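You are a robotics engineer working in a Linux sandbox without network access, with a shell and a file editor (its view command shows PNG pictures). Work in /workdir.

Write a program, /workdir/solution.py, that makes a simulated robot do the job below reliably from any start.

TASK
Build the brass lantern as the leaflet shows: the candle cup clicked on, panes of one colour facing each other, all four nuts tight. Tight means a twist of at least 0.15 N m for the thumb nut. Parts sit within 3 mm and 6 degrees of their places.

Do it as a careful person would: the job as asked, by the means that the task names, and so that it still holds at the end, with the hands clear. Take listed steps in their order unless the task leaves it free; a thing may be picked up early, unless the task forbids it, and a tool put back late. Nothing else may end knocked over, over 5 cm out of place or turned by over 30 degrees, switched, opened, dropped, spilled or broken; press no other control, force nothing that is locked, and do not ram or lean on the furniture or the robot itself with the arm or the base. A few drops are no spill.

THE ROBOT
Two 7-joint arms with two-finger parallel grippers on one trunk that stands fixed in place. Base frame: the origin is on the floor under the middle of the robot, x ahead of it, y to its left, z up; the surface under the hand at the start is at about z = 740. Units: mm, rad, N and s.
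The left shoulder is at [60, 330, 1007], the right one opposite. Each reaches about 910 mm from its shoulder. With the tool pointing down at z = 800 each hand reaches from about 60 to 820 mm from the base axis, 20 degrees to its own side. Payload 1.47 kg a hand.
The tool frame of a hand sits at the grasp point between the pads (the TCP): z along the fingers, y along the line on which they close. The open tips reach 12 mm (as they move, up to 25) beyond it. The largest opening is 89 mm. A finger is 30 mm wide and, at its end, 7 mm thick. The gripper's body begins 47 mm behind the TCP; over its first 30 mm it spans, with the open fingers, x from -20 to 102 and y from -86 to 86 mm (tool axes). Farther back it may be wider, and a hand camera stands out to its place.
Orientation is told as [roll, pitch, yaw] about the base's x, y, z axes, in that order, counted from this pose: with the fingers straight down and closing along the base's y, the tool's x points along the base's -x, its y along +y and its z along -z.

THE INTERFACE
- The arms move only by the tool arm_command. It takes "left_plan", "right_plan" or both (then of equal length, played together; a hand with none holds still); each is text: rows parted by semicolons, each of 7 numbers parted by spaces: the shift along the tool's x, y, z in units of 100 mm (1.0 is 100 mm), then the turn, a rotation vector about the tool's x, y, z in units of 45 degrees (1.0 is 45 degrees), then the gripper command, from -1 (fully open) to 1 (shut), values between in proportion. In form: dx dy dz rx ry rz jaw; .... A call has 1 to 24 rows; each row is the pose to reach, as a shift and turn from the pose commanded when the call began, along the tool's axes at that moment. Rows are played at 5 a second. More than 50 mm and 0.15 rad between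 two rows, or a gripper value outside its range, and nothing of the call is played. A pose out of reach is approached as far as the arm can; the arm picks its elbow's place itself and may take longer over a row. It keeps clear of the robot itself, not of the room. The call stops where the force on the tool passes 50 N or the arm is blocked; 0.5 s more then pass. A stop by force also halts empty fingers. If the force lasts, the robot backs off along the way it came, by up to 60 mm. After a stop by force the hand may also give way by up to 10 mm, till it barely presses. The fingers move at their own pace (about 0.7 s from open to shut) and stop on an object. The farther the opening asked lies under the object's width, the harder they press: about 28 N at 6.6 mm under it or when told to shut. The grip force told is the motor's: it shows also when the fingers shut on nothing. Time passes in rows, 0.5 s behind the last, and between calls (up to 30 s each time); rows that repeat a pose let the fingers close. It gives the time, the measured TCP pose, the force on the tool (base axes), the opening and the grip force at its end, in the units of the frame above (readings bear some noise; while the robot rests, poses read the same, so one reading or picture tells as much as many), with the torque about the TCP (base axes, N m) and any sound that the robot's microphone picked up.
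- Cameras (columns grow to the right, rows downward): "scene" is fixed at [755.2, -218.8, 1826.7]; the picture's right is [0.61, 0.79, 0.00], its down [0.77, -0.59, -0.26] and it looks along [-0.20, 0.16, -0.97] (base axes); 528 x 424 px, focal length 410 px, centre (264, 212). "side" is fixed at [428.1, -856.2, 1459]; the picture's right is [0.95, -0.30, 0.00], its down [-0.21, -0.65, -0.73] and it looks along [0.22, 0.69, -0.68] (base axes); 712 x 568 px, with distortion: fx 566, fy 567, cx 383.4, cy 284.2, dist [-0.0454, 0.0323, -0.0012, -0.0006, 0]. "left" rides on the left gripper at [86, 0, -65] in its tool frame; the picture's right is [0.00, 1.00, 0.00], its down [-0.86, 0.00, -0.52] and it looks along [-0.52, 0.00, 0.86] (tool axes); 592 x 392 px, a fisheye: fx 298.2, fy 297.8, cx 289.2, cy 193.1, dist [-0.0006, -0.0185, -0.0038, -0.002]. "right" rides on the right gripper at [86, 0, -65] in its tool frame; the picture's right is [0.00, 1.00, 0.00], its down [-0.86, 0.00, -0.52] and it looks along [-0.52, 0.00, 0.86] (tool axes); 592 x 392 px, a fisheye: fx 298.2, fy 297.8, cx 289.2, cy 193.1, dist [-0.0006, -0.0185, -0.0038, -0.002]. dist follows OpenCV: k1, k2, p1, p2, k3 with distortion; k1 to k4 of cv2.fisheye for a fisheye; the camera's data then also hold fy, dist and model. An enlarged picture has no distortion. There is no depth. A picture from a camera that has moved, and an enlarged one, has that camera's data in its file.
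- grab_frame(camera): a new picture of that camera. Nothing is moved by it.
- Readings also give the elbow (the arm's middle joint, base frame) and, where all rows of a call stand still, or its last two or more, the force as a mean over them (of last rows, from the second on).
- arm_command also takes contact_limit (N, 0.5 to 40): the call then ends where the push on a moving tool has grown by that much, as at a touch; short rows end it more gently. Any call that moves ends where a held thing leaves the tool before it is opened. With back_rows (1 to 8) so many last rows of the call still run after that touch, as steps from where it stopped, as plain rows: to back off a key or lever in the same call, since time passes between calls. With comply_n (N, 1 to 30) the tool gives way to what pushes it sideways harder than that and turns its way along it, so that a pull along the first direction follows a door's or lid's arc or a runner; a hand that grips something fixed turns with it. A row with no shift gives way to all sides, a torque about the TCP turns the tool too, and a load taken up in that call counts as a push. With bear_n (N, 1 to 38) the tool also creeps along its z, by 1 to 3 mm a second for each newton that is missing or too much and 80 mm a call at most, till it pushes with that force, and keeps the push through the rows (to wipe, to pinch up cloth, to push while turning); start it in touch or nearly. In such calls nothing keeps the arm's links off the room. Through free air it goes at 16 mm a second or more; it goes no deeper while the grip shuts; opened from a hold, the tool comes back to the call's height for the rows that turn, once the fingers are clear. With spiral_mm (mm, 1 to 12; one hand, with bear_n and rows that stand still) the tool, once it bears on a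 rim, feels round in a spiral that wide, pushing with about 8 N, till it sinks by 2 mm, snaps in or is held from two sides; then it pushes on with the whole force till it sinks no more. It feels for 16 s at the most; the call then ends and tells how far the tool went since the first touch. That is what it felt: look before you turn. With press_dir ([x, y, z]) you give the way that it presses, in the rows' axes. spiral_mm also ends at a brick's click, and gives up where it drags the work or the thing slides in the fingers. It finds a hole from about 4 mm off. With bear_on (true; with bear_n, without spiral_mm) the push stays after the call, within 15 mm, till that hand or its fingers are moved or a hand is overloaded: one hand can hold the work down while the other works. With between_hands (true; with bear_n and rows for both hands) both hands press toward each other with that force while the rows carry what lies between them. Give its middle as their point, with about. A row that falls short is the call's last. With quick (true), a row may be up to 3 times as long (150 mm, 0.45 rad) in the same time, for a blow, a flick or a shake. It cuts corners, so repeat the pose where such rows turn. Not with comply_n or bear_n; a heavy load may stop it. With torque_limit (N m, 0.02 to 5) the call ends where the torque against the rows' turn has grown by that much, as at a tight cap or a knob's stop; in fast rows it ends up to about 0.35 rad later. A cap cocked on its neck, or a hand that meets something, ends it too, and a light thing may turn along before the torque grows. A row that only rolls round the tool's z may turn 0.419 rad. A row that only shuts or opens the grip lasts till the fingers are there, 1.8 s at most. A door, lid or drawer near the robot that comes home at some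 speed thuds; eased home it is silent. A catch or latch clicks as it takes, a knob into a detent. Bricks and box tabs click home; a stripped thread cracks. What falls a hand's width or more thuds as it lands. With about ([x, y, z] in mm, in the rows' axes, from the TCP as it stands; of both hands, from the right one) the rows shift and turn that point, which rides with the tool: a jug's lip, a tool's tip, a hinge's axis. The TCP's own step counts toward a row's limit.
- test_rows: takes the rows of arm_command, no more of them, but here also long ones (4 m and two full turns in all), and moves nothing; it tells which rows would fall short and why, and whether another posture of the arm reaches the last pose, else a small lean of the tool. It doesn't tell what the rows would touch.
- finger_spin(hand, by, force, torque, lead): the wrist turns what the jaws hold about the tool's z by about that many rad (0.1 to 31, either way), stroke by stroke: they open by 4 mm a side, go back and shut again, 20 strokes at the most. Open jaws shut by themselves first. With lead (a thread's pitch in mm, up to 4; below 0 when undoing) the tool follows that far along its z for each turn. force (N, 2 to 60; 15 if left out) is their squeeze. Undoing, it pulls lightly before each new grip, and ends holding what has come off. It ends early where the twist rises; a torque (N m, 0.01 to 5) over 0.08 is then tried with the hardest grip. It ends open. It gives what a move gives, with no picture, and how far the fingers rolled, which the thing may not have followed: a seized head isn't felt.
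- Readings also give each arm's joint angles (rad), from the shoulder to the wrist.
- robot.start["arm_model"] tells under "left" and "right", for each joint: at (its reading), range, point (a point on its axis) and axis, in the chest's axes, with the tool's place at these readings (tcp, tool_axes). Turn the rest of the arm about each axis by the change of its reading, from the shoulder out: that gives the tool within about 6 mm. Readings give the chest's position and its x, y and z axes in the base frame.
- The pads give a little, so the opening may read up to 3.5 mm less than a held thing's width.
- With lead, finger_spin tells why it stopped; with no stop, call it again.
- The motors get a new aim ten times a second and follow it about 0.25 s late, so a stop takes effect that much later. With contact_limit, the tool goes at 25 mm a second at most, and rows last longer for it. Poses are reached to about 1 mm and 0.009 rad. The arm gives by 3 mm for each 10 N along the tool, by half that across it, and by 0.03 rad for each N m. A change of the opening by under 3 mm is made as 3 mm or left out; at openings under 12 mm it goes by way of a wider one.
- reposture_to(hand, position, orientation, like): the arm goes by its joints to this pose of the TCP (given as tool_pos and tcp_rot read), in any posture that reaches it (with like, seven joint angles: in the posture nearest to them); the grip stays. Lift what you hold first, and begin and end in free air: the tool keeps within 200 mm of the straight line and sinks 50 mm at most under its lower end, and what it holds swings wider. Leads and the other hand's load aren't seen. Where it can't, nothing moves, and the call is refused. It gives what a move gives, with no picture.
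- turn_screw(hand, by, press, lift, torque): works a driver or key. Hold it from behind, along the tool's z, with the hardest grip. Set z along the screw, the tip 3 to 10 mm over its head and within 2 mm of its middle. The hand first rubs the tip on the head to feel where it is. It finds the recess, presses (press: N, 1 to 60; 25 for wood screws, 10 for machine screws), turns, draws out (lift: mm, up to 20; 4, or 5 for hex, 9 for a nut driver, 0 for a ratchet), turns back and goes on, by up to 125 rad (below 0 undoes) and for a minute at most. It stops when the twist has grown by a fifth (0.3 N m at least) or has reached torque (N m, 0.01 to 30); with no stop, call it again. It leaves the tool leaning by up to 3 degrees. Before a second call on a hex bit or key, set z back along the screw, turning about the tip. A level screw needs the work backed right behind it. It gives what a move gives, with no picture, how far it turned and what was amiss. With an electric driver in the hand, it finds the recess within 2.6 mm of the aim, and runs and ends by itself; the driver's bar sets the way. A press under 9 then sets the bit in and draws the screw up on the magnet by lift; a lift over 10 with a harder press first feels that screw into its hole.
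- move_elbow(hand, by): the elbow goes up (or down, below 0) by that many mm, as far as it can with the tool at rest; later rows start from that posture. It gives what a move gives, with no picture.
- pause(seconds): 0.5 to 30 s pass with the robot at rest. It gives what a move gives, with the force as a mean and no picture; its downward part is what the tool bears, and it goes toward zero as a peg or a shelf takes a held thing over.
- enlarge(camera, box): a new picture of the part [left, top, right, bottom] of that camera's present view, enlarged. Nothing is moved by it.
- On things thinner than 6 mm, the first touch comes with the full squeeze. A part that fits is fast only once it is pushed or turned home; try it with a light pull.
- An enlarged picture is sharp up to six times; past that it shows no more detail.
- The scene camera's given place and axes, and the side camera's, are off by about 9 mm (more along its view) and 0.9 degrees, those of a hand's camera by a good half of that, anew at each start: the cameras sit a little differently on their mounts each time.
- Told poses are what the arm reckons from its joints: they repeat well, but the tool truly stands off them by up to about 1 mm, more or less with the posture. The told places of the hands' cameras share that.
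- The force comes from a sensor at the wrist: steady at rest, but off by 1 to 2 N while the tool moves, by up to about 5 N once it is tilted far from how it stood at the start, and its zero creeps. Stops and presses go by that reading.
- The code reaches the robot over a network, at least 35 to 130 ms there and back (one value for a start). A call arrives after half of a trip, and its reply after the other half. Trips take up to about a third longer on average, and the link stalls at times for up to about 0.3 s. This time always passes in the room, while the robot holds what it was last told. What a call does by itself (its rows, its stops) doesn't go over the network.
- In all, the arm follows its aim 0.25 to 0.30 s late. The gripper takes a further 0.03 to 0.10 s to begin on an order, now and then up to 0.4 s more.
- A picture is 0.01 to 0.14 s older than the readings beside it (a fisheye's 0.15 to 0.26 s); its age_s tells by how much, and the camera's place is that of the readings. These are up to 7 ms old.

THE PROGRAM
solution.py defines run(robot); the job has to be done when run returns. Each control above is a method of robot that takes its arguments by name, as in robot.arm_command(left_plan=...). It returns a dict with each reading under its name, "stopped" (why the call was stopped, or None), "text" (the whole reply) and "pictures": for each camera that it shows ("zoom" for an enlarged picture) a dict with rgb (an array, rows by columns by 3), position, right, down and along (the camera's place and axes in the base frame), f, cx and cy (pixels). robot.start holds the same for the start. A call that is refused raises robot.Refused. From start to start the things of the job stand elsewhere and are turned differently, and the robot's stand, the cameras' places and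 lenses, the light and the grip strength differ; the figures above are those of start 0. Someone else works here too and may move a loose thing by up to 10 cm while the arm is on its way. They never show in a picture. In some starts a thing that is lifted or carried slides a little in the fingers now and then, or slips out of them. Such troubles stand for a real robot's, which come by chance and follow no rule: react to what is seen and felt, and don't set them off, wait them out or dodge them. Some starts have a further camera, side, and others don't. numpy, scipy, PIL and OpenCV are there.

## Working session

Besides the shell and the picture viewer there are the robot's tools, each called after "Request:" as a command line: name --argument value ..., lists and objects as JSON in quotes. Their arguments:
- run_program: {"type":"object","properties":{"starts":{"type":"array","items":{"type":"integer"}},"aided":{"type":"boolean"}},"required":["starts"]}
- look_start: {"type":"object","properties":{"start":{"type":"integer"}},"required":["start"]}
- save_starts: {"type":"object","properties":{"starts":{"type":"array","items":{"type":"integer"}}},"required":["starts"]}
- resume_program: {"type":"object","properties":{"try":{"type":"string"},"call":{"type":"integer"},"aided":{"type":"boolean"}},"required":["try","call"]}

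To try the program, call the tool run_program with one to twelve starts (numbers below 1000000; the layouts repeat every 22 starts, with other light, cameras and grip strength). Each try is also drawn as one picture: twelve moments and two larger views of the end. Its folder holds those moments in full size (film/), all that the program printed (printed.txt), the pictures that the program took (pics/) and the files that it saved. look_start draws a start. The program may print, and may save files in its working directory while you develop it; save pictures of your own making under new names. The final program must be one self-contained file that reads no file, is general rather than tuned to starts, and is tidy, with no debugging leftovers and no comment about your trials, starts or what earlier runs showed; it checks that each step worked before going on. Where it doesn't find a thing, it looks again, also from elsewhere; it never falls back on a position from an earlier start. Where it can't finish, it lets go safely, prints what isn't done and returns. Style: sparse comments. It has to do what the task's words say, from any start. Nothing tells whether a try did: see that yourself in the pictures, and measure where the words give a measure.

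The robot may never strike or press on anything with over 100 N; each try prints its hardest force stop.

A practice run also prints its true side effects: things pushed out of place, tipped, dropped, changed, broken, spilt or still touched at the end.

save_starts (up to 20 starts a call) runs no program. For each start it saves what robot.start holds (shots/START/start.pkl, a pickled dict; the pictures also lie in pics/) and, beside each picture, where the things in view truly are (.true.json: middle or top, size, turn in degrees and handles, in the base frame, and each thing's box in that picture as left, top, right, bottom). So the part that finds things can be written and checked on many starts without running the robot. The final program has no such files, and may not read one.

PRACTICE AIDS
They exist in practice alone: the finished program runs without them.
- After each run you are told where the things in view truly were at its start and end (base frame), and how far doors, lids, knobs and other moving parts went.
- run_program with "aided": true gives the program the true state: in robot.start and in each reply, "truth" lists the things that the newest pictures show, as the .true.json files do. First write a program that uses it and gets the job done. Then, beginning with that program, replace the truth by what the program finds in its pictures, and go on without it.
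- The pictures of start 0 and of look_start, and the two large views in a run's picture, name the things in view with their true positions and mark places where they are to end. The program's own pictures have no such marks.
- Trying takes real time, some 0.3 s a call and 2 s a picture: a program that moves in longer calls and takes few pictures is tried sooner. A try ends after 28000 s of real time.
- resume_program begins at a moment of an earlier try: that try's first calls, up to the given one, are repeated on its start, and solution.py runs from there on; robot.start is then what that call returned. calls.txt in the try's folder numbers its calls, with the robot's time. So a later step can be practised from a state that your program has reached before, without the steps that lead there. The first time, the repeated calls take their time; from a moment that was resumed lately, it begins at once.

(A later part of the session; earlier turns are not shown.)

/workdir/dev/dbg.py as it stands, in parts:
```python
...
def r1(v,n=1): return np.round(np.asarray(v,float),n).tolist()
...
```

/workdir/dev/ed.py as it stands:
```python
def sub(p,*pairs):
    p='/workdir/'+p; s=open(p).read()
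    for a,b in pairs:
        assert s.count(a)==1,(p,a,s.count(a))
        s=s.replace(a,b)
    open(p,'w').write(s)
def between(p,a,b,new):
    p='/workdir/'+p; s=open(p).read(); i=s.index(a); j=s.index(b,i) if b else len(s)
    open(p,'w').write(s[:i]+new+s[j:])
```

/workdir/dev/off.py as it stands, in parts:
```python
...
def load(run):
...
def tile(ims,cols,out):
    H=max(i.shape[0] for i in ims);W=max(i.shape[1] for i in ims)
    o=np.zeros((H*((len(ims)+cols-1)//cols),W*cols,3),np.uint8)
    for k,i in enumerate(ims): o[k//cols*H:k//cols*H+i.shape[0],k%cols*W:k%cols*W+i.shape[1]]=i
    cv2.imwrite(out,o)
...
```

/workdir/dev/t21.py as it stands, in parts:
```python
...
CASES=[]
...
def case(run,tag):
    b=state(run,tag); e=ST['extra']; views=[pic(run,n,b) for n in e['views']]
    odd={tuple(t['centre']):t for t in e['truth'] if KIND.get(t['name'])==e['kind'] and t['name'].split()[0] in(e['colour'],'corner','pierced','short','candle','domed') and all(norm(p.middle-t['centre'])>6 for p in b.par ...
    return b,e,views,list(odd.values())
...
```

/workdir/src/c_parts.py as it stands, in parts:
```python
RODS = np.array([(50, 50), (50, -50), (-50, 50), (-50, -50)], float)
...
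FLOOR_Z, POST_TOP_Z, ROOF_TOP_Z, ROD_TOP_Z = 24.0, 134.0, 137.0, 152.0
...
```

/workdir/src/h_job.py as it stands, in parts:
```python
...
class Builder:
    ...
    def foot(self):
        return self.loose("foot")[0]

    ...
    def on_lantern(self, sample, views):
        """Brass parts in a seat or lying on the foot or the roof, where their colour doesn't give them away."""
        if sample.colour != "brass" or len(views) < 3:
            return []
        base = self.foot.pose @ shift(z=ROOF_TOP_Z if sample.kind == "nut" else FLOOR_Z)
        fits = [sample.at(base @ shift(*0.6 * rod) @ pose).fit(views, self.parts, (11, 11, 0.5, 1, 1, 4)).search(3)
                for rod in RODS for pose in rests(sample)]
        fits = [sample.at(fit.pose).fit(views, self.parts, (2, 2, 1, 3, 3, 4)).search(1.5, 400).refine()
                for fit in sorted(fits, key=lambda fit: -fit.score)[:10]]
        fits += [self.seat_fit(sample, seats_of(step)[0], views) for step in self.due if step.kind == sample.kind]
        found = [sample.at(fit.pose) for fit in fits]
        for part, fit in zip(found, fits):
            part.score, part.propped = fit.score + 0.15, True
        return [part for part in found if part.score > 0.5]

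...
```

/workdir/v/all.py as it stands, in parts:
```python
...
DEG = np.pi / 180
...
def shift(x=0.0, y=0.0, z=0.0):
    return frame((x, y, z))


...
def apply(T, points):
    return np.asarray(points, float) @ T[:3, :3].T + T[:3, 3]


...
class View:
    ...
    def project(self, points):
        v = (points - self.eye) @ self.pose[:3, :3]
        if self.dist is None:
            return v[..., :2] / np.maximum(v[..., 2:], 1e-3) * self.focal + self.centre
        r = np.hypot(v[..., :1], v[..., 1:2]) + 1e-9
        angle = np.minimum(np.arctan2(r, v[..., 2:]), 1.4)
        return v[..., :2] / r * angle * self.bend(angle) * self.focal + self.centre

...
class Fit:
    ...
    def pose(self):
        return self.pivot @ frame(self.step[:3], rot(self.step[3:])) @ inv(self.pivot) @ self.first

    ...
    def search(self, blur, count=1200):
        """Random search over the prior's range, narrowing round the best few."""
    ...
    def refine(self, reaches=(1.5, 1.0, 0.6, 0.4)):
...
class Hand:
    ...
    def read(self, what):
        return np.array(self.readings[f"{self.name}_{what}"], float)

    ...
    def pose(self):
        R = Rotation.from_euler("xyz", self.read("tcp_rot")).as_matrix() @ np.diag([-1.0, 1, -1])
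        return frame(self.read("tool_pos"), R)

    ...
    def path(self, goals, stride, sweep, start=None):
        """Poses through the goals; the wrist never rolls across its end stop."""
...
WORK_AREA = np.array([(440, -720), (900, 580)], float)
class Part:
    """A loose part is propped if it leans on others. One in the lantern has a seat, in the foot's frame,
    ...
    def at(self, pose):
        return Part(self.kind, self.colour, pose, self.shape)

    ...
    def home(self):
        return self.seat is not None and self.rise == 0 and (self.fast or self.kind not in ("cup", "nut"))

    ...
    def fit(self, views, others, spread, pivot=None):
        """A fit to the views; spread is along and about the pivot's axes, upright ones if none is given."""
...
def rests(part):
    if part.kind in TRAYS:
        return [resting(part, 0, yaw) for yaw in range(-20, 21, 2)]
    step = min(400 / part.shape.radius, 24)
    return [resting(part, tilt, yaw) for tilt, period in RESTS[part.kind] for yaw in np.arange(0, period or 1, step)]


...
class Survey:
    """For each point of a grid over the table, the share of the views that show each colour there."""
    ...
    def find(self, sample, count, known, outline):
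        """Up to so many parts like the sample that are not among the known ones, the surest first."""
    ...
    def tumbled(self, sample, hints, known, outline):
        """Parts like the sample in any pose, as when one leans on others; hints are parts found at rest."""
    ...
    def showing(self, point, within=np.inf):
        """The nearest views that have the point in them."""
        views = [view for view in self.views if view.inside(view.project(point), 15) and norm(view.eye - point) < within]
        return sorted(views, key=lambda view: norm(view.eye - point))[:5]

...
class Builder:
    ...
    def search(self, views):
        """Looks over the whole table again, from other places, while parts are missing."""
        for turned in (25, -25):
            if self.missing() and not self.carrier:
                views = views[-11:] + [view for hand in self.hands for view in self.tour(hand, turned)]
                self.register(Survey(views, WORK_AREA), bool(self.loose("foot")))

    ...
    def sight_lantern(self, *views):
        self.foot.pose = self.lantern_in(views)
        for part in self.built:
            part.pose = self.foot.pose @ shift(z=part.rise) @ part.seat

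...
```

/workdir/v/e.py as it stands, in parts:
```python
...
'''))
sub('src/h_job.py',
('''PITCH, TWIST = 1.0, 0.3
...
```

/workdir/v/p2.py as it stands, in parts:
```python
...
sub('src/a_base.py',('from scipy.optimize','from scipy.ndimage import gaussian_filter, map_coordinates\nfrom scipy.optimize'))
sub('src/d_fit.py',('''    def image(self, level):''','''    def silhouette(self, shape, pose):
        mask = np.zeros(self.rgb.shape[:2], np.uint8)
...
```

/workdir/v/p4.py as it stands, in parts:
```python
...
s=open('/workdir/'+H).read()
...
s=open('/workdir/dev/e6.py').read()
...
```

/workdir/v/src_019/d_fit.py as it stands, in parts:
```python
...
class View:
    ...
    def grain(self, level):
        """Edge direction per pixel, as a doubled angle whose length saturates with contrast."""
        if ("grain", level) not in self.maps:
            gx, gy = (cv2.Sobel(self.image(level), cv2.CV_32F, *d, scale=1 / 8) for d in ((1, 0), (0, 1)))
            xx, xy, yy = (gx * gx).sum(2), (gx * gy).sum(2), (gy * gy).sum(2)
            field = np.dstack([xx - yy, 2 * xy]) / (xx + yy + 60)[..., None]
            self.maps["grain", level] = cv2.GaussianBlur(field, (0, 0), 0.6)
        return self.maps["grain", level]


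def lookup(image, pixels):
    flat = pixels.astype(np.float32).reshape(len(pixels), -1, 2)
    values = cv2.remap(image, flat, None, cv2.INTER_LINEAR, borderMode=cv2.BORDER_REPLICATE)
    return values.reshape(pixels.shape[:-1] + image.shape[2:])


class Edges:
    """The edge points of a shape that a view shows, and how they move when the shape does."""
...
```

```bash
cd /workdir; cat dev/build.sh; echo ----; cat dev/dbg.py; echo ----; cat dev/trace.py; echo ----; cat dev/e5.py; echo ----; cat dev/e6.py; echo ----; cat dev/e7.py; echo ----; cat dev/e8.py; echo ----; cat dev/inject.py; echo ---; cat dev/t29.py; echo ---; cat dev/off.py; echo ---; cat dev/t24.py
```

```text
#!/bin/bash
cd /workdir; if [ -n "$1" ]; then cat src/*.py dev/dbg.py dev/trace.py dev/$1.py > solution.py; else cat src/*.py > solution.py; fi; python3 -m py_compile solution.py && wc -l solution.py
----

# ---- development hooks
import pickle as _pk, time as _tm, json as _js
_LOG=open('log.txt','w',buffering=1); _T0=_tm.time()
def log(*a): print(*a,file=_LOG)
def r1(v,n=1): return np.round(np.asarray(v,float),n).tolist()
def pstr(T): return '%s R%s'%(r1(T[:3,3]),r1(rotvec(T)/DEG))
_call=Hand.call
NCALL=[0]
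def _logged(self,control,**k):
    r=_call(self,control,**k); NCALL[0]+=1
    if control in('enlarge','grab_frame'):
        return r
    extra={a:b for a,b in k.items() if not a.endswith('_plan') and a!='hand'}
    n=k.get(self.name+'_plan','').count(';')+1
    tail=[l[:16] if 'as was asked' in l and k.get('contact_limit') else l[:400] for l in r['text'].split('\n') if not l.startswith(('time','left_','right_','chest','left joints','right joints','truth','stops so far'))]
    log('  #%d %.0fs/%.0f %s %s n%d %s -> %s F%s T%s op%s/%s q%s %s'%(NCALL[0],r.get('time',0),_tm.time()-_T0,self.name[0],control[:5],n,extra or '',r1(self.read('tool_pos')),r1(self.read('force')),r1(self.read('torque'),2),self.opening,self.read('gripper_force'),r1(self.read('joint angles')),tail or ''))
    return r
Hand.call=_logged
def draw(view,items,others=(),name=None):
    im=view.rgb[...,::-1].copy()
    for k,(shape,pose) in enumerate(items):
        e=Edges(view,shape,pose,[o for o in others if o[0] is not shape],500)
        for u in e.pixels: cv2.circle(im,(int(u[0]*16),int(u[1]*16)),10,[(0,255,0),(255,0,255),(0,255,255)][k%3],-1,cv2.LINE_AA,4)
    if name: cv2.imwrite('d%03d_%s.jpg'%(NCALL[0],name),im,[1,92])
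    return im
def truth(readings,name): return [t for t in readings['truth'] if t['name']==name]
def tpose(t): return shift(*t['centre'][:2],t['foot_top_z'][0])@turn(Z,t['yaw']*DEG)
_play=Hand.play
def _pl(self,poses,**k):
    r=_play(self,poses,**k); m=self.pose; g=poses[-1]
    _LOG.seek(_LOG.tell()-1); log(' e%s%s'%(r1(m[:3,3]-g[:3,3]),r1(rotvec(m@inv(g))/DEG,2))); return r
Hand.play=_pl
----

# ---- tracing
import traceback as _tb
_refine=Fit.refine
LASTFIT=[]
def _ref(self,*a,**k):
    r=_refine(self,*a,**k); LASTFIT.append(self); del LASTFIT[:-40]; return r
Fit.refine=_ref
_pic=Hand.picture
VIEWS=[]; PICLOG=open('views.txt','w',buffering=1)
def _p(self,*a,**k):
    v=_pic(self,*a,**k); v.n=NCALL[0]; VIEWS.append(v); del VIEWS[:-3]; print(NCALL[0],self.name,self.opening,file=PICLOG); return v
Hand.picture=_p
def _wrap(cls,name,after):
    f=getattr(cls,name)
    def g(self,*a,**k):
        t=_tm.time(); before=after(self,'pre',a,None)
        try: r=f(self,*a,**k)
        except Mishap as e:
            log('  !!',name,e); after(self,'fail',a,before); raise
        after(self,'post',a,(before,r,_tm.time()-t)); return r
    setattr(cls,name,g)
def tnear(b,part):
    tt=[t for t in b.readings.get('truth',[]) if KIND.get(t['name'])==part.kind]
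    if not tt: return ''
    t=min(tt,key=lambda t:norm(t['centre']-part.middle)); return 'truth d%s yaw %s tilt %s z%s'%(r1(part.middle-t['centre']),t['yaw'],t['tilt'],t['foot_top_z'])
KIND={'lantern foot':'foot','short candle':'candle','corner post':'post','pierced panel':'panel','orange pane':'pane','blue pane':'pane','domed roof':'roof','candle cup':'cup'}
def listing(b):
    for p in b.parts:
        if p.seat is None: log('    P',p.kind,p.colour,'propped'*p.propped,r1(p.middle),'%.2f'%p.score,'tilt %.0f'%(np.arccos(np.clip(p.pose[2,2],-1,1))/DEG),tnear(b,p))
    log('    missing',[(s.kind,s.colour,b.lacking(s.kind,s.colour)) for s in b.missing()])
def _sight(b,when,a,x):
    hand,part=a[:2]
    if when=='pre': return part.pose
    log('  sight',part.kind,pstr(part.pose),'scores',[round(float(f.score),2) for f in LASTFIT[-(4 if part.kind=='nut' else 1):]],tnear(b,part))
    draw(VIEWS[-1],[(part.shape,part.pose)],[(p.shape,p.pose) for p in b.parts if p is not part],part.kind)
_wrap(Builder,'sight',_sight)
def _lant(b,when,a,x):
    if when=='pre': return b.foot.pose
    f=LASTFIT[-1]; loads=[(h.load.shape,h.load.pose) for h in b.hands if h.load]
    log('  lantern',pstr(f.pose),'score %.2f'%f.score,'step',r1(f.step[:3]),r1(f.step[3:]/DEG,2),tnear(b,b.foot))
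    it=[(f.shape,f.pose)]
    if f.score<0.45:
      for k,v in enumerate(a[0]): draw(v,it,it+loads,'lantern%d'%k)
_wrap(Builder,'lantern_in',_lant)
def _load(b,when,a,x):
    views,hand=a
    if when=='pre': return hand.in_hand
    f=max(LASTFIT[-2:],key=lambda f:f.score+0.05*(f is LASTFIT[-2])); log('  load score',[round(float(f.score),2) for f in LASTFIT[-2:]],'step',r1(f.step[:3],2),r1(f.step[3:]/DEG,2),'doubt',r1(f.doubt[:3],2),r1(f.doubt[3:]/DEG,2))
    for k,v in enumerate(views): draw(v,[(f.shape,f.pose)],[],'load%d'%k)
_wrap(Builder,'sight_load',_load)
def _conf(b,when,a,x):
    hand,part,seat=a
    if when=='pre': return
    fs=[f for f in LASTFIT if f.shape is part.shape and f.views[-1] is VIEWS[-1]]
    if not fs: return
    f=max(fs,key=lambda f:f.score)
    log('  confirm',part.kind,[round(float(f.score),2) for f in fs[:8]],'best %.2f'%f.score,pstr(inv(b.foot.pose@seat)@f.pose),'n',[len(e.index) for e,_ in f.edges(500)],tnear(b,part))
    for k,v in enumerate(f.views): draw(v,[(f.shape,f.pose)],f.others,'confirm%d'%k)
_wrap(Builder,'confirm',_conf)
def _res(name):
    def h(b,when,a,x):
        if when=='post': log('  %s ->'%name,x[1] if name!='take' else (x[1][0].name,pstr(x[1][0].in_hand)),'%.1fs'%x[2])
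    return h
def _meas(b,when,a,x):
    if when!='post': return
    part=a[0].load; tt=b.readings.get('truth',[])
    f=[t for t in tt if KIND.get(t['name'])=='foot']; p=[t for t in tt if KIND.get(t['name'])==part.kind]
    if f and p:
        t=min(p,key=lambda t:norm(t['centre']-part.middle)); d=(part.middle-b.foot.middle)-(np.array(t['centre'])-f[0]['centre'])
        log('  RELERR',part.kind,r1(d@np.array([unit(a[0].pose[:3,0]*[1,1,0]),unit(a[0].pose[:3,1]*[1,1,0]),Z]).T),'tilt',t['tilt'],'est %.1f'%(np.arccos(min(part.pose[2,2],1))/DEG))
_wrap(Builder,'measure',_meas)
def _rack(b,when,a,x):
    if when=='pre': return
    f=LASTFIT[-1]; log('  rack score %.2f'%f.score,'step',r1(f.step[:3]),r1(f.step[3:]/DEG,2),'doubt',r1(f.doubt[:3],2))
_wrap(Builder,'sight_rack',_rack)
for _n in ('feel','take','screw_down','thread','lower','shove','set_aside'): _wrap(Builder,_n,_res(_n))
def _reg(b,when,a,x):
    if when=='pre': save(b,'reg%d'%NCALL[0],[v.n for v in a[0].views])
    else: log('  register',when,x and '%.1fs'%x[2]); listing(b)
_wrap(Builder,'register',_reg)
def _rec(b,when,a,x):
    if when=='pre':
        log('MISHAP',NCALL[0],'try',b.tries,a[0]); print('mishap',NCALL[0],'%.0fs'%b.readings.get('time',0),a[0]); MISHAP[:]=[a[0]]; save(b,'m%d'%NCALL[0])
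MISHAP=[]
_wrap(Builder,'recover',_rec)
def _pers(b,when,a,x):
    if when=='pre': log('STEP',len(b.built),a[0].__name__,a[1:3]); save(b,'%s%d'%(a[0].__name__[:3],len(b.built)))
_wrap(Builder,'persist',_pers)
_plan=plan
def plan(hand,part,*a,**k):
    t=_tm.time(); r=_plan(hand,part,*a,**k)
    log('  plan',hand.name,part.kind,r1(part.middle),r and ('cost %.2f'%r[0],pstr(r[1].pose),r[1].opening,'pick',r1(hand.posture(part.pose@r[1].pose),2),r1((part.pose@r[1].pose)[:3,2],2),'place',r1(hand.posture(r[2]@r[1].pose),2),r1((r[2]@r[1].pose)[:3,2],2)),'%.1fs'%(_tm.time()-t)); return r
def _enc(b,v):
    if isinstance(v,Part): return ('PART',b.parts.index(v) if v in b.parts else None)
    if isinstance(v,Grasp): return ('GRASP',tuple(v))
    return v
def _dec(b,v):
    if isinstance(v,tuple) and len(v)==2 and isinstance(v[0],str):
        if v[0]=='PART': return None if v[1] is None else b.parts[v[1]]
        if v[0]=='GRASP': return Grasp(*v[1])
    return v
def save(b,tag,extra=None):
    st={'parts':[{k:v for k,v in p.__dict__.items() if k!='shape'} for p in b.parts],'n':NCALL[0],'extra':extra,'truth':b.readings.get('truth'),
        'readings':{k:v for k,v in b.readings.items() if k!='pictures'},'mishap':MISHAP and (str(MISHAP[0]),_enc(b,MISHAP[0].part)),
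        'more':{k:_enc(b,v) for k,v in b.__dict__.items() if k not in('parts','hands','readings','robot','refuted') and not callable(v)},
        'hands':[{k:_enc(b,v) for k,v in h.__dict__.items() if k not in('robot','readings')} for h in b.hands]}
    for h in st['hands']: h['camera']=dict(h['camera'],rgb=h['camera']['rgb'].shape)
    _pk.dump(st,open('st_%s.pkl'%tag,'wb')); log('=== saved',tag,'call',NCALL[0],'time',b.readings.get('time'),'real %.0f'%(_tm.time()-_T0),'cpu %.0f rss %d'%(_tm.process_time(),__import__('resource').getrusage(0).ru_maxrss/1024))
def restore(robot,f):
    st=_pk.load(open('/workdir/runs/'+f,'rb')); b=Builder.__new__(Builder); b.robot=robot; b.readings=dict(st['readings']); b.parts=[]
    if robot: b.readings.update(robot.start)
    b.refuted=[]
    for d in st['parts']: p=Part(d['kind'],d['colour']); p.__dict__.update(d); b.parts.append(p)
    b.hands=[]
    for d in st['hands']:
        if 'lens' in d: d['camera']=d.pop('lens'); d['lenses']=[LENS]
        h=Hand.__new__(Hand); h.drift=1.0; h.__dict__.update({k:_dec(b,v) for k,v in d.items()}); h.robot=robot; h.readings=b.readings; b.hands.append(h)
        h.camera=dict(h.camera,rgb=np.zeros(h.camera['rgb'],np.uint8))
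    NCALL[0]=st['n']; b.__dict__.update({k:_dec(b,v) for k,v in st['more'].items()})
    global ST; ST=st
    for p,d in zip(b.parts,st['parts']):
        if 'propped' not in d: p.propped=False
        if 'home' not in d: p.home=p.seat is not None
    if st['mishap']: MISHAP[:]=[Mishap(st['mishap'][0],_dec(b,st['mishap'][1]))]
    return b
----
_run=run
def run(robot):
    try: _run(robot)
    except Exception as e:
        log(_tb.format_exc()); print(_tb.format_exc()[-500:])
----
def _quick(self,hand,seat):
    hand.load,hand.width=None,hand.grasp.opening; return True
Builder.screw_down=_quick
_pi=Builder.put_in
def _pq(self,part,seats):
    r=_pi(self,part,seats)
    if part.kind=='nut':
        part.home=True; rise=part.rise; FAKE.append((part,rise)); return True
    return r
FAKE=[]
Builder.put_in=_pq
_fo=Builder.fit_next
def fit_next(self,*a):
    _fo(self,*a)
    for p,r in FAKE: p.rise=r
Builder.fit_next=fit_next
_run=run
def run(robot):
    try: _run(robot)
    except Exception as e:
        log(_tb.format_exc()); print(_tb.format_exc()[-500:])
----
def run(robot):
    try:
        b=restore(robot,'016_start7/st_m80.pkl'); h=b.hands[1]; part=h.load
        h.move(shift(z=15)@h.aim,still=2); A=h.aim
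        for d in (0,.3,.6,.9,1.2,1.5,1.2,.9,.6,0):
            h.play([shift(d,0,0)@A]*2); p0=h.pose[:3,3]
            v=h.picture(b.foot.corners[b.foot.corners[:,2]<TABLE+40],12); T=Builder.lantern_in(b,[v])
            log('>> cmd',d,'read',r1(p0-A[:3,3],2),'after',r1(h.pose[:3,3]-A[:3,3],2),'cam',r1(v.tool[:3,3]-A[:3,3],2),'seen',r1(apply(inv(T),v.tool[:3,3])@b.foot.pose[:3,:3].T+b.foot.pose[:3,3]-A[:3,3],2))
        C=shift(566.2-A[0,3],-5.2-A[1,3],0)@A
        for d in ((0,0),(.7,0),(1.4,0),(2.2,0),(3.2,0),(-1.4,0),(-2.2,0),(0,1.4),(0,-1.4),(0,2.4)):
            h.move(shift(*d,-6)@C,still=2); f0=h.read('force'); t0=h.read('torque')
            s=b.sink(h,840,(10,),12); log('>> d',d,'short',r1(s),r1(h.pose[:3,3]),'F',r1(h.read('force')-f0))
            if s>2:
                h.play([shift(z=-3)@h.aim]*3); log('>>    pressed',r1(h.pose[:3,3]),'F',r1(h.read('force')-f0),'T',r1(h.read('torque')-t0,2))
                h.play([shift(z=-3)@h.aim]*3); log('>>    pressed',r1(h.pose[:3,3]),'F',r1(h.read('force')-f0),'T',r1(h.read('torque')-t0,2))
            h.move(shift(z=858-h.aim[2,3])@h.aim,stride=8,still=2)
        v=h.picture(b.foot.corners); log('>>',b.readings['truth'][:3])
    except Exception as e:
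        log(_tb.format_exc()); print(_tb.format_exc()[-500:])
----
exec(open('/workdir/dev/inject.py').read())
import os
def run(robot):
  try:
    b=Builder(robot); rng=np.random.default_rng(int(os.getcwd().split('start')[-1]))
    b.take_stock(); b.choose_site(); b.persist(b.fetch_foot)
    TR={}
    todo=[('pane','blue',SIDES[0]),('post','dark',shift(*RODS[0])),('panel','brass',SIDES[1]),('candle','white',np.eye(4)),('pane','orange',SIDES[3]),('cup','brass',np.eye(4)),('panel','brass',SIDES[2]),('roof','brass',np.eye(4))]
    for i,(kind,colour,place) in enumerate(todo):
      try:
        c=b.loose(kind,colour)
        if not c: continue
        part=c[rng.integers(len(c))]; seats=alike(kind,shift(z=HEIGHTS[kind][1])@place)
        hand,seat=b.fetch(part,seats,0); goal=b.foot.pose@shift(z=OVER_RODS-seat[2,3])@seat@hand.grasp.pose
        DROP[0]=int(rng.integers(1,17)); log('DROP at row',DROP[0])
        try:
            b.lift(hand); b.travel(hand,goal); hand.play([hand.aim]*20); b.check(hand)
        except Mishap as m: pass
        DROP[0]=None; hand.load=None; hand.grip(30); b.withdraw(hand); b.parts.remove(part); truth=[]
        _p0=Hand.picture
        def _p1(self,*a,**k):
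            v=_p0(self,*a,**k); truth.extend(self.readings.get('truth',[])); return v
        Hand.picture=_p1
        views=b.look_round(part.middle); Hand.picture=_p0
        save(b,'drop%d'%i,dict(views=[v.n for v in views],kind=kind,colour=colour,at=part.middle,truth=truth))
        odd={tuple(t['centre']):t for t in truth if KIND.get(t['name'])==kind and t['name'].split()[0] in(colour,'corner','pierced','short','candle','domed') and all(norm(p.middle-t['centre'])>6 for p in b.parts)}
        print(kind,r1(part.middle,0),'->',[(t['centre'],t['yaw'],t['tilt'],t['foot_top_z']) for t in odd.values()][-2:])
      except Mishap as m:
        print(kind,'mishap',m); DROP[0]=None
        for h in b.hands:
            if h.load: b.parts.remove(h.load); h.load=None; h.grip(60)
        b.recover(Mishap(''))
  except Exception as e:
    log(_tb.format_exc()); print(_tb.format_exc()[-500:])
----

# ---- injected drops (development only)
_rows=Hand.rows
DROP=[None]
def _rw(self,poses):
    r=_rows(self,poses)
    if DROP[0] is not None and self.load:
        rows=r[self.name+'_plan'].split(';'); k=DROP[0]
        if k<len(rows):
            j=np.clip(1-2*(self.grasp.width+14)/WIDEST,-1,1)
            rows=rows[:k+4]; rows+=rows[-1:]*(k+4-len(rows)); n=len(rows)
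            poses[:]=[poses[min(i,len(poses)-1)] for i in range(n)]
            rows=[' '.join(x.split()[:6]+['%.5f'%j]) if i>=k else x for i,x in enumerate(rows)]
            r={self.name+'_plan':';'.join(rows)}; DROP[0]=None; self.dropped=True
        else: DROP[0]-=len(rows)
    return r
Hand.rows=_rw
_play2=Hand.play
def _pl2(self,poses,**k):
    poses=list(poses); self.dropped=False; r=_play2(self,poses,**k)
    if self.dropped:
        log('  INJECTED drop of',self.load.kind,r1(self.pose[:3,3])); self.grip(0); return 'the held thing left the tool'
    return r
Hand.play=_pl2
---
exec(open('/workdir/dev/off.py').read())
import re
for f in sorted(glob.glob('/workdir/runs/01[4-9]*/d*_candle.jpg')):
    run=f.split('/')[-2]; n=int(f.split('/')[-1][1:4])
    try:
        sts=[]
        for s in glob.glob(f'/workdir/runs/{run}/st_*.pkl'):
            m=pickle.load(open(s,'rb'))['n']
            if m<=n and 'reg' not in s: sts.append((m,s.split('st_')[-1][:-4]))
        b=state(run,max(sts)[1]); v=pic(run,n,b)
    except Exception as e: print(run,n,'skip',repr(e)[:50]); continue
    L=open(f'/workdir/runs/{run}/log.txt').read(); k=sorted(glob.glob(f'/workdir/runs/{run}/d*_candle.jpg')).index(f)
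    m=re.findall(r'  sight candle (\[.*?\]) R(\[.*?\]).*tilt (\d+)',L)[k]
    c=b.loose('candle')[0]; c.pose=frame(eval(m[0]),rot(np.array(eval(m[1]))*DEG))
    print(run,n,'true tilt',m[2],'top %.1f flipped %.1f'%(b.wick_sign(v,c.pose),b.wick_sign(v,c.flipped)))
---
import glob,os,time,pickle,sys
src=''.join(open(f).read() for f in sorted(glob.glob('/workdir/src/*.py')))
os.chdir('/workdir/v')
exec(compile(src,'/workdir/v/all.py','exec')); open('/workdir/v/all.py','w').write(src)
exec(open('/workdir/dev/dbg0.py').read())
KIND={'lantern foot':'foot','short candle':'candle','corner post':'post','pierced panel':'panel','orange pane':'pane','blue pane':'pane','domed roof':'roof','candle cup':'cup'}
def load(run):
    pics,tr=pickle.load(open(f'/workdir/runs/{run}/survey.pkl','rb'))
    T={}
    for t in tr: T[(t['name'],*t['centre'])]=t
    f=f'/workdir/runs/{run}/mount.pkl'
    if not os.path.exists(f):
        m={}
        for h in pics:
            t0=time.time(); m[h]=calibrate([View(p,np.eye(4)) for p in pics[h]]); print(run,h,pstr(m[h]),round(time.time()-t0,1),'s')
        pickle.dump(m,open(f,'wb'))
    m=pickle.load(open(f,'rb'))
    return {h:[View(p,m[h]) for p in pics[h]] for h in pics},list(T.values())
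RUNS=[os.path.basename(os.path.dirname(f)) for f in sorted(glob.glob('/workdir/runs/*/survey.pkl'))]
def rect(v,F,ra,rb,res,grid=10):
    A,B=np.meshgrid(np.arange(ra[0],ra[1],res),np.arange(rb[1],rb[0],-res))
    u=v.project(apply(F,np.dstack([A,B,0*A]))).astype(np.float32)
    im=cv2.remap(v.rgb[...,::-1].copy(),u[...,0],u[...,1],cv2.INTER_CUBIC); o=im.copy()
    for x in np.arange(np.ceil(ra[0]/grid)*grid,ra[1],grid):
        c=int(round((x-ra[0])/res)); cv2.line(o,(c,0),(c,9999),(0,255,0))
        if round(x/grid)%2==0:
            for q in(im,o): cv2.putText(q,'%g'%x,(c+1,10),0,.35,(255,255,255))
    for y in np.arange(np.ceil(rb[0]/grid)*grid,rb[1],grid):
        c=int(round((rb[1]-y)/res)); cv2.line(o,(0,c),(9999,c),(0,255,0))
        if round(y/grid)%2==0:
            for q in(im,o): cv2.putText(q,'%g'%y,(1,c-1),0,.35,(255,255,255))
    return cv2.addWeighted(im,.8,o,.2,0)
def tile(ims,cols,out):
    H=max(i.shape[0] for i in ims);W=max(i.shape[1] for i in ims)
    o=np.zeros((H*((len(ims)+cols-1)//cols),W*cols,3),np.uint8)
    for k,i in enumerate(ims): o[k//cols*H:k//cols*H+i.shape[0],k%cols*W:k%cols*W+i.shape[1]]=i
    cv2.imwrite(out,o)
import json
class Stub: pass
_tr=open('/workdir/dev/trace.py').read(); import pickle as _pk; NCALL=[0]; MISHAP=[]
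exec(_tr[_tr.index('def _enc'):])
def state(run,tag): return restore(None,f'{run}/st_{tag}.pkl')
def picfile(run,n):
    fs=[f for f in sorted(glob.glob(f'/workdir/runs/{run}/pics/*.png'),key=lambda f:int(f.split('/')[-1].split('_')[0])) if '/000_' not in f]
    rows=[l.split() for l in open(f'/workdir/runs/{run}/views.txt')]
    return {int(r[0]):(f,r[1],float(r[2])) for r,f in zip(rows[::-1],fs[::-1])}[n]
def pic(run,n,b):
    f,name,opening=picfile(run,n); d=json.load(open(f[:-3]+'json')); d['rgb']=cv2.imread(f)[...,::-1].copy()
    for k in('position','right','down','along','dist'):
        if k in d: d[k]=np.array(d[k])
    hand=b.hands[name=='right']; v=View(d,hand.lens,hand.mount,opening,hand.table); v.n=n
    return v
def draw2(view,items,size=None,others=()):
    im=view.rgb[...,::-1].copy()
    for k,(shape,pose) in enumerate(items):
        for u in Edges(view,shape,pose,others,500).pixels: cv2.circle(im,(int(u[0]*16),int(u[1]*16)),10,[(0,255,0),(255,0,255)][k%2],-1,cv2.LINE_AA,4)
    return cv2.resize(im,(size,size*im.shape[0]//im.shape[1]),interpolation=cv2.INTER_AREA) if size else im
---
__name__='x'; exec(open('/workdir/dev/t21.py').read())
kinds=sys.argv[1].split(','); part_of=sys.argv[2:] 
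extra={}
for run,tag in CASES:
    if part_of and run.split('start')[1] not in part_of: continue
    b,e,views,odd=case(run,tag)
    if e['kind'] not in kinds: continue
    odd=[t for t in odd if all(norm(np.array(t['centre'])-c.middle)>12 for c in extra.get(run,[]))]
    b.parts+=extra.get(run,[]); keep=list(b.parts)
    if not odd or odd[-1]['centre'][2]<700: continue
    t=odd[-1]; c=np.array(t['centre']); t0=time.time()
    b.missing=lambda:[Part(e['kind'],e['colour'])]; b.lacking=lambda k,c_:1-sum(p not in keep for p in b.parts)
    b.register(Survey(views,WORK_AREA),True); new=[p for p in b.parts if p not in keep]; t1=time.time()
    head='%s %s %s t%d lost%d '%(run[9:],tag[4:],e['kind'],t['tilt'],len([p for p in keep if p not in b.parts]))
    if not new: print(head,'NOT FOUND'); continue
    p=new[0]; tb=np.arccos(np.clip(p.pose[2,2],-1,1))/DEG; head+='%s %.2f d%.1f t%.0f %.0fs '%('prop'*p.propped,p.score,norm(p.middle-c),tb,t1-t0)
    if norm(p.middle-c)>6: print(head,'WRONG'); continue
    extra.setdefault(run,[]).append(p); pickle.dump(p.pose,open(f'/workdir/runs/{run}/found_{tag}.pkl','wb'))
    b.parts=[q for q in b.parts if q is p or q not in extra[run]]
    if p.kind=='pane': b.parts=[q for q in b.parts if q.kind!='panel']
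    step=[s for s in STEPS if s[:2]==(p.kind,p.colour)][0]; seats=seats_of(step); b.tries=0
    way=b.easiest(p,[b.foot.pose@s for s in seats],(OVER_RODS-seats[0][2,3],),allowed=lambda poses:poses[:,2,2]<-0.7); res='direct'
    if not way:
        for k,g in enumerate(b.havens(p,b.hands)):
            if g:
                way=b.easiest(p,[a for a,_ in g],(28,),extra=[c for _,c in g]); res='haven%d'%k
                if way: break
    t2=time.time()
    if way: print(head,res,way[0].name,'w',way[1].width,'lean %.0f %.0f'%tuple(np.arccos(-(T@way[1].pose)[2,2])/DEG for T in(p.pose,way[2])),'%.0fs'%(t2-t1),flush=True)
    else:
        costs,tree=b.discomfort(p,b.hands)[0],cKDTree(b.places[:,:2]); o=[(s+costs[tree.query((p.middle+st)[:2])[1]]/40,h.name,r1(st,0),r1(f[:3,3],0)) for h,f,st,s in pushes(b.hands,p,b.parts) if b.margins[tree.query((p.middle+st)[:2])[1]]>45]
        print(head,'PUSH',len(o),o and min(o)[1:],'%.0fs %.0fs'%(t2-t1,time.time()-t2),flush=True)
```

View /workdir/runs/018_start6/d096_candle.jpg

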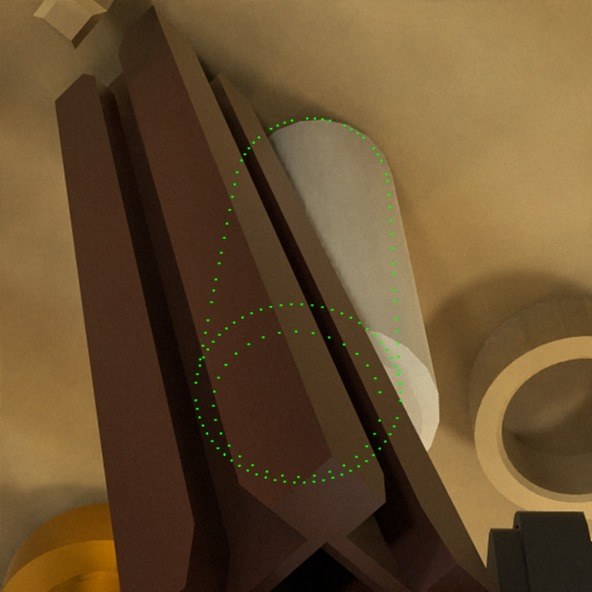

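```bash
cd /workdir; python3 - <<'E'
import sys; sys.path.insert(0,'dev')
from ed import sub
sub('dev/trace.py',("p=Part(d['kind'],d['colour']); p.__dict__.update(d); b.parts.append(p)","p=Part(d['kind'],d['colour']); p.__dict__.update({k:v for k,v in d.items() if k!='home'}); b.parts.append(p)"),
("        if 'home' not in d: p.home=p.seat is not None\n","        if 'fast' not in d: p.fast=p.seat is not None\n"))
open('dev/fast.py','w').write('''
def _quick(self,hand,seat):
    hand.load.fake=True; hand.load,hand.width=None,hand.grasp.opening; return True
Builder.screw_down=_quick
_home=Part.home.fget
Part.home=property(lambda s:(s.seat is not None and getattr(s,'fake',False)) or _home(s))
''')
open('dev/e6.py','w').write("exec(open('/workdir/dev/fast.py').read())\n"+open('dev/e5.py').read())
E
cat dev/t21.py; time python3 dev/t24.py post,candle,cup,roof 2>&1 | tail -40
```

```text
exec(open('/workdir/dev/off.py').read())
CASES=[]
for d in sorted(glob.glob('/workdir/runs/018_start*'),key=lambda d:int(d.split('start')[-1])):
    for f in sorted(glob.glob(d+'/st_drop*.pkl')):
        CASES.append((os.path.basename(d),f.split('st_')[-1][:-4]))
def case(run,tag):
    b=state(run,tag); e=ST['extra']; views=[pic(run,n,b) for n in e['views']]
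    odd={tuple(t['centre']):t for t in e['truth'] if KIND.get(t['name'])==e['kind'] and t['name'].split()[0] in(e['colour'],'corner','pierced','short','candle','domed') and all(norm(p.middle-t['centre'])>6 for p in b.parts)}
    return b,e,views,list(odd.values())
if __name__=='__main__' and len(sys.argv)>1:
    ims=[]; seen={}
    for run,tag in CASES:
        b,e,views,odd=case(run,tag)
        if e['kind'] not in sys.argv[1].split(','): continue
        odd=[t for t in odd if all(norm(np.array(t['centre'])-c)>12 for c in seen.get((run,e['kind']),[]))]
        if not odd: continue
        t=odd[-1]; c=np.array(t['centre']); seen.setdefault((run,e['kind']),[]).append(c)
        if c[2]<700 or (t['tilt']<8 and t['foot_top_z'][0]==749): continue
        vs=[v for v in views if v.inside(v.project(c),20)]
        if not vs: continue
        v=min(vs,key=lambda v:norm(v.eye-c)); u=v.project(c).astype(int); r=int(80*300/norm(v.eye-c))
        im=cv2.getRectSubPix(v.rgb[...,::-1].copy(),(2*r,2*r),tuple(map(float,u))); im=cv2.resize(im,(230,230),interpolation=cv2.INTER_CUBIC)
        cv2.putText(im,'%s %s t%d'%(run[9:],tag[4:],t['tilt']),(3,14),0,.5,(255,255,255),2); ims.append(im)
    tile(ims,7,'/workdir/v/o.jpg'); print(len(ims))
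0 1 post t90 lost2  0.61 d6.6 t90 5s  WRONG
0 3 candle t0 lost2  1.02 d1.3 t0 4s  direct right w 21.0 lean 5 5 1s
0 5 cup t180 lost1 prop 0.56 d1.7 t179 6s  haven1 left w 38.0 lean 14 75 1s
0 7 roof t12 lost1 prop 0.86 d1.4 t11 3s  direct right w 24.0 lean 7 5 0s
1 1 post t0 lost1 prop 0.77 d1.6 t0 4s  direct right w 18.0 lean 5 5 0s
1 3 candle t90 lost1 prop 1.01 d2.9 t88 6s  PUSH 0 [] 4s 0s
1 5 cup t0 lost2  0.90 d2.3 t1 8s  direct right w 27.0 lean 1 0 3s
3 1 post t0 lost3  0.85 d1.3 t0 4s  direct right w 18.0 lean 5 5 0s
3 3 candle t90 lost1 prop 0.96 d1.5 t90 6s  haven0 right w 21.0 lean 20 70 2s
3 5 cup t0 lost2  0.88 d1.9 t1 8s  direct right w 27.0 lean 6 5 2s
3 7 roof t129 lost2 prop 0.75 d0.8 t129 9s  PUSH 176 ('left', [15.0, -37.0, 0.0], [596.0, -172.0, 780.0]) 0s 1s
4 1 post t90 lost3  1.05 d180.7 t0 3s  WRONG
4 3 candle t90 lost1 prop 0.96 d2.9 t90 5s  haven1 left w 21.0 lean 0 0 2s
4 7 roof t4 lost5  0.88 d2.0 t5 3s  direct right w 24.0 lean 6 5 0s
5 1 post t0 lost1  0.85 d210.0 t0 5s  WRONG
5 3 candle t80 lost1  0.99 d2.5 t78 4s  haven0 right w 21.0 lean 31 50 2s
5 5 cup t0 lost3  0.91 d2.8 t1 8s  direct right w 27.0 lean 1 0 3s
5 7 roof t0 lost4  0.81 d2.1 t0 5s  direct right w 24.0 lean 0 0 1s
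6 1 post t0 lost3  0.80 d1.4 t0 3s  direct left w 18.0 lean 10 10 0s
6 5 cup t14 lost0  0.40 d385.3 t90 6s  WRONG
6 7 roof t15 lost4 prop 0.77 d296.1 t2 9s  WRONG
8 1 post t0 lost1 prop 0.73 d1.7 t0 6s  direct right w 18.0 lean 5 5 0s
8 3 candle t90 lost1  0.87 d2.0 t89 3s  haven0 left w 21.0 lean 39 50 0s
8 5 cup t0 lost0 prop 0.54 d1.3 t0 6s  direct left w 27.0 lean 0 0 3s
8 7 roof t18 lost3 prop 0.72 d311.3 t2 9s  WRONG
9 1 post t0 lost2  0.84 d1.3 t0 3s  direct right w 18.0 lean 5 5 0s
9 3 candle t90 lost1  0.85 d0.4 t90 4s  PUSH 0 [] 1s 0s
9 7 roof t17 lost3 prop 0.60 d172.2 t2 12s  WRONG
10 1 post t0 lost3  0.92 d1.2 t0 4s  direct right w 18.0 lean 5 5 0s
10 3 candle t180 lost1  1.09 d1.5 t0 5s  direct left w 21.0 lean 5 5 0s
10 5 cup t0 lost1  0.94 d1.2 t0 9s  direct left w 27.0 lean 0 0 3s
10 7 roof t0 lost6  0.92 d1.7 t0 5s  direct right w 24.0 lean 0 0 1s
11 1 post t90 lost1  0.73 d1.4 t90 3s  haven0 right w 18.0 lean 10 80 1s
11 3 candle t0 lost1 prop 0.96 d1.9 t0 6s  direct right w 21.0 lean 0 0 0s
11 5 cup t0 lost2  0.83 d2.3 t1 4s  direct right w 27.0 lean 1 0 3s
11 7 roof t0 lost3  0.85 d1.5 t0 4s  direct right w 24.0 lean 0 0 1s
real	3m52.780s
user	3m57.085s
sys	0m1.917s
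```

```bash
cd /workdir; python3 - <<'E'
import sys; sys.path.insert(0,'dev')
from ed import sub
sub('src/h_job.py',("                for rod in RODS for pose in rests(sample)]\n","                for rod in RODS for pose in rests(sample) if sample.kind != \"roof\"]\n"))
E
cat > dev/t30.py <<'E'
__name__='x'; exec(open('/workdir/dev/t21.py').read())
run,tag=sys.argv[1:3]
b,e,views,odd=case(run,tag); print(odd); t=odd[-1]; c=np.array(t['centre'])
keep=list(b.parts)
s=Survey(views,WORK_AREA); sample=Part(e['kind'],e['colour'])
f=s.find(sample,3,b.parts,b.outline); g=s.tumbled(sample,f,b.parts,b.outline); h=b.on_lantern(sample,s.showing(b.foot.middle))
for n,l in(('find',f),('tumbled',g),('lantern',h)):
    for p in l: print(n,r1(p.middle),'%.2f'%p.score,'tilt %.0f'%(np.arccos(p.pose[2,2])/DEG),'d %.1f'%norm(p.middle-c))
ims=[]
for v in views:
    u=v.project(c).astype(int); r=int(80*300/norm(v.eye-c))
    im=cv2.getRectSubPix(v.rgb[...,::-1].copy(),(2*r,2*r),tuple(map(float,u))); ims.append(cv2.resize(im,(300,300),interpolation=cv2.INTER_CUBIC))
tile(ims,4,'/workdir/v/o.jpg')
E
python3 dev/t30.py 018_start6 drop5
```

```text
[{'name': 'candle cup', 'centre': [574.0, 35.0, 782.0], 'size': [38.0, 38.0, 27.0], 'yaw': 171.0, 'tilt': 14, 'foot_top_z': [763.0, 800.0]}]
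find [890.0, -184.3, 759.4] 0.40 tilt 90 d 385.3
find [883.8, -238.2, 758.8] 0.39 tilt 90 d 413.7
find [878.0, -204.7, 757.9] 0.39 tilt 90 d 387.9
```

View /workdir/v/o.jpg

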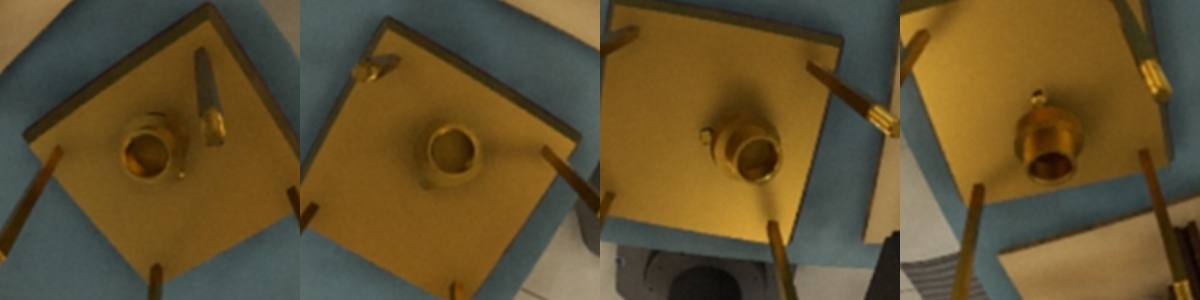

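```bash
cd /workdir; cat > dev/t31.py <<'E'
__name__='x'; exec(open('/workdir/dev/t21.py').read())
for run,tag in CASES:
    b,e,views,odd=case(run,tag)
    if e['kind'] not in ('cup','panel') : continue
    if not odd: continue
    t=odd[-1]; c=np.array(t['centre']); sample=Part(e['kind'],e['colour'])
    s=Survey(views,WORK_AREA); vs=s.showing(b.foot.middle)
    if len(vs)<3: continue
    base=b.foot.pose@shift(z=FLOOR_Z); t0=time.time()
    fits=[sample.at(base@shift(*0.6*rod)@pose).fit(vs,b.parts,(11,11,0.5,1,1,4)).search(3) for rod in RODS for pose in rests(sample)]
    fits=sorted(fits,key=lambda f:-f.score)[:10]; out=[]
    for lean in (3,7):
        g=[sample.at(f.pose).fit(vs,b.parts,(2,2,1+lean/5,lean,lean,4)).search(2,600).search(1.2,400).refine() for f in fits]
        f=max(g,key=lambda f:f.score); out.append('%.2f d%.0f t%.0f'%(f.score,norm(apply(f.pose,sample.shape.middle)-c),np.arccos(f.pose[2,2])/DEG))
    print(run,tag,e['kind'],'true',r1(apply(inv(b.foot.pose),c),0),t['tilt'],len(vs),out,'%.0fs'%(time.time()-t0),flush=True)
E
python3 dev/t31.py
```

```text
018_start0 drop2 panel true [165.0, 78.0, 27.0] 0 3 ['0.21 d142 t2', '0.24 d195 t11'] 4s
018_start0 drop5 cup true [47.0, 26.0, 37.0] 180 4 ['0.41 d2 t179', '0.41 d2 t178'] 4s
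018_start0 drop6 panel true [140.0, -25.0, 7.0] 96 4 ['0.35 d127 t7', '0.34 d127 t7'] 6s
018_start1 drop2 panel true [208.0, 65.0, 25.0] 5 3 ['0.57 d211 t1', '0.57 d209 t5'] 4s
018_start1 drop5 cup true [-124.0, -97.0, 23.0] 0 4 ['0.39 d133 t88', '0.41 d133 t88'] 4s
018_start3 drop2 panel true [-22.0, 29.0, 26.0] 90 4 ['0.53 d0 t92', '0.53 d0 t92'] 6s
018_start3 drop5 cup true [-57.0, -106.0, 22.0] 0 4 ['0.35 d105 t95', '0.36 d99 t93'] 4s
018_start3 drop6 panel true [221.0, 114.0, 32.0] 9 3 ['0.40 d256 t89', '0.55 d290 t15'] 4s
018_start4 drop2 panel true [-15.0, 58.0, 26.0] 90 4 ['0.56 d2 t89', '0.56 d2 t89'] 6s
018_start4 drop6 panel true [238.0, -28.0, 20.0] 51 3 ['0.38 d270 t85', '0.33 d270 t85'] 5s
018_start5 drop2 panel true [125.0, 68.0, 14.0] 67 4 ['0.37 d191 t9', '0.39 d139 t20'] 7s
018_start5 drop5 cup true [-136.0, -112.0, 22.0] 0 3 ['0.35 d203 t90', '0.36 d204 t90'] 3s
018_start5 drop6 panel true [126.0, 66.0, 9.0] 81 3 ['0.41 d162 t1', '0.39 d118 t9'] 4s
018_start6 drop2 panel true [-51.0, 240.0, 27.0] 4 3 ['0.33 d221 t9', '0.34 d220 t10'] 5s
018_start6 drop5 cup true [1.0, -24.0, 42.0] 14 4 ['0.40 d1 t13', '0.40 d1 t14'] 4s
018_start8 drop2 panel true [193.0, 73.0, 26.0] 0 4 ['0.33 d254 t10', '0.33 d253 t16'] 6s
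018_start8 drop5 cup true [1.0, -1.0, 39.0] 0 4 ['0.39 d1 t0', '0.39 d1 t0'] 4s
018_start8 drop6 panel true [235.0, 2.0, 17.0] 117 3 ['0.43 d282 t2', '0.43 d284 t4'] 4s
018_start9 drop2 panel true [103.0, 32.0, 5.0] 98 4 ['0.41 d119 t7', '0.41 d119 t7'] 6s
018_start9 drop6 panel true [153.0, -29.0, 5.0] 95 4 ['0.44 d149 t4', '0.43 d142 t4'] 6s
018_start10 drop2 panel true [-269.0, 61.0, -739.0] 90 4 ['0.43 d830 t2', '0.43 d830 t2'] 6s
018_start10 drop5 cup true [-43.0, -109.0, 13.0] 0 4 ['0.22 d89 t88', '0.22 d91 t87'] 4s
018_start11 drop2 panel true [109.0, 53.0, 7.0] 91 4 ['0.43 d163 t11', '0.43 d163 t11'] 6s
018_start11 drop6 panel true [110.0, 52.0, 7.0] 91 4 ['0.44 d107 t12', '0.44 d107 t11'] 7s
```

```bash
cd /workdir; python3 - <<'E'
import sys; sys.path.insert(0,'dev')
from ed import sub
sub('src/d_fit.py',('''        return self.maps["grain", level]
''','''        return self.maps["grain", level]

    def ignoring(self, shape, pose):
        """A copy of the view in which the shape's edges count for nothing."""
        view, pixels = copy(self), Edges(self, shape, pose, most=5000).pixels
        view.maps = {("grain", level): self.grain(level).copy() for level in range(5)}
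        for level, pixel in product(range(5), pixels):
            cv2.circle(view.maps["grain", level], (pixel / 2 ** level).round().astype(int), 1 + (level == 0), 0, -1)
        return view
'''))
sub('dev/t31.py',("    base=b.foot","    b.sight_lantern(*vs); L=b.lantern; vs=[v.ignoring(L.shape,L.pose) for v in vs]\n    base=b.foot"),("for lean in (3,7)","for lean in (5,)"))
E
python3 dev/t31.py
```

```text
018_start0 drop2 panel true [163.0, 77.0, 26.0] 0 3 ['0.18 d182 t8'] 4s
018_start0 drop5 cup true [46.0, 26.0, 36.0] 180 4 ['0.29 d2 t178'] 3s
018_start0 drop6 panel true [137.0, -24.0, 6.0] 96 4 ['0.17 d130 t7'] 6s
018_start1 drop2 panel true [209.0, 65.0, 25.0] 5 3 ['0.48 d208 t6'] 4s
018_start1 drop5 cup true [-123.0, -96.0, 21.0] 0 4 ['0.40 d113 t88'] 3s
018_start3 drop2 panel true [-23.0, 29.0, 25.0] 90 4 ['0.51 d1 t92'] 6s
018_start3 drop5 cup true [-57.0, -106.0, 21.0] 0 4 ['0.35 d102 t96'] 3s
018_start3 drop6 panel true [220.0, 114.0, 33.0] 9 3 ['0.38 d257 t85'] 4s
018_start4 drop2 panel true [-15.0, 58.0, 25.0] 90 4 ['0.50 d2 t89'] 6s
018_start4 drop6 panel true [237.0, -28.0, 19.0] 51 3 ['0.27 d265 t88'] 4s
018_start5 drop2 panel true [125.0, 68.0, 15.0] 67 4 ['0.24 d126 t1'] 6s
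018_start5 drop5 cup true [-136.0, -110.0, 21.0] 0 3 ['0.21 d160 t88'] 2s
018_start5 drop6 panel true [125.0, 66.0, 9.0] 81 3 ['0.40 d163 t1'] 4s
018_start6 drop2 panel true [-52.0, 240.0, 26.0] 4 3 ['0.27 d301 t2'] 5s
018_start6 drop5 cup true [-0.0, -24.0, 41.0] 14 4 ['0.39 d1 t14'] 3s
018_start8 drop2 panel true [192.0, 74.0, 27.0] 0 4 ['0.24 d170 t1'] 6s
018_start8 drop5 cup true [0.0, -0.0, 39.0] 0 4 ['0.36 d1 t0'] 3s
018_start8 drop6 panel true [235.0, 2.0, 18.0] 117 3 ['0.42 d240 t1'] 4s
018_start9 drop2 panel true [103.0, 32.0, 6.0] 98 4 ['0.14 d51 t3'] 6s
018_start9 drop6 panel true [152.0, -29.0, 5.0] 95 4 ['0.25 d216 t6'] 5s
018_start10 drop2 panel true [-270.0, 64.0, -738.0] 90 4 ['0.10 d808 t10'] 5s
018_start10 drop5 cup true [-44.0, -109.0, 13.0] 0 4 ['0.12 d76 t89'] 3s
018_start11 drop2 panel true [109.0, 53.0, 7.0] 91 4 ['0.24 d54 t0'] 6s
018_start11 drop6 panel true [109.0, 53.0, 6.0] 91 4 ['0.12 d133 t6'] 5s
```

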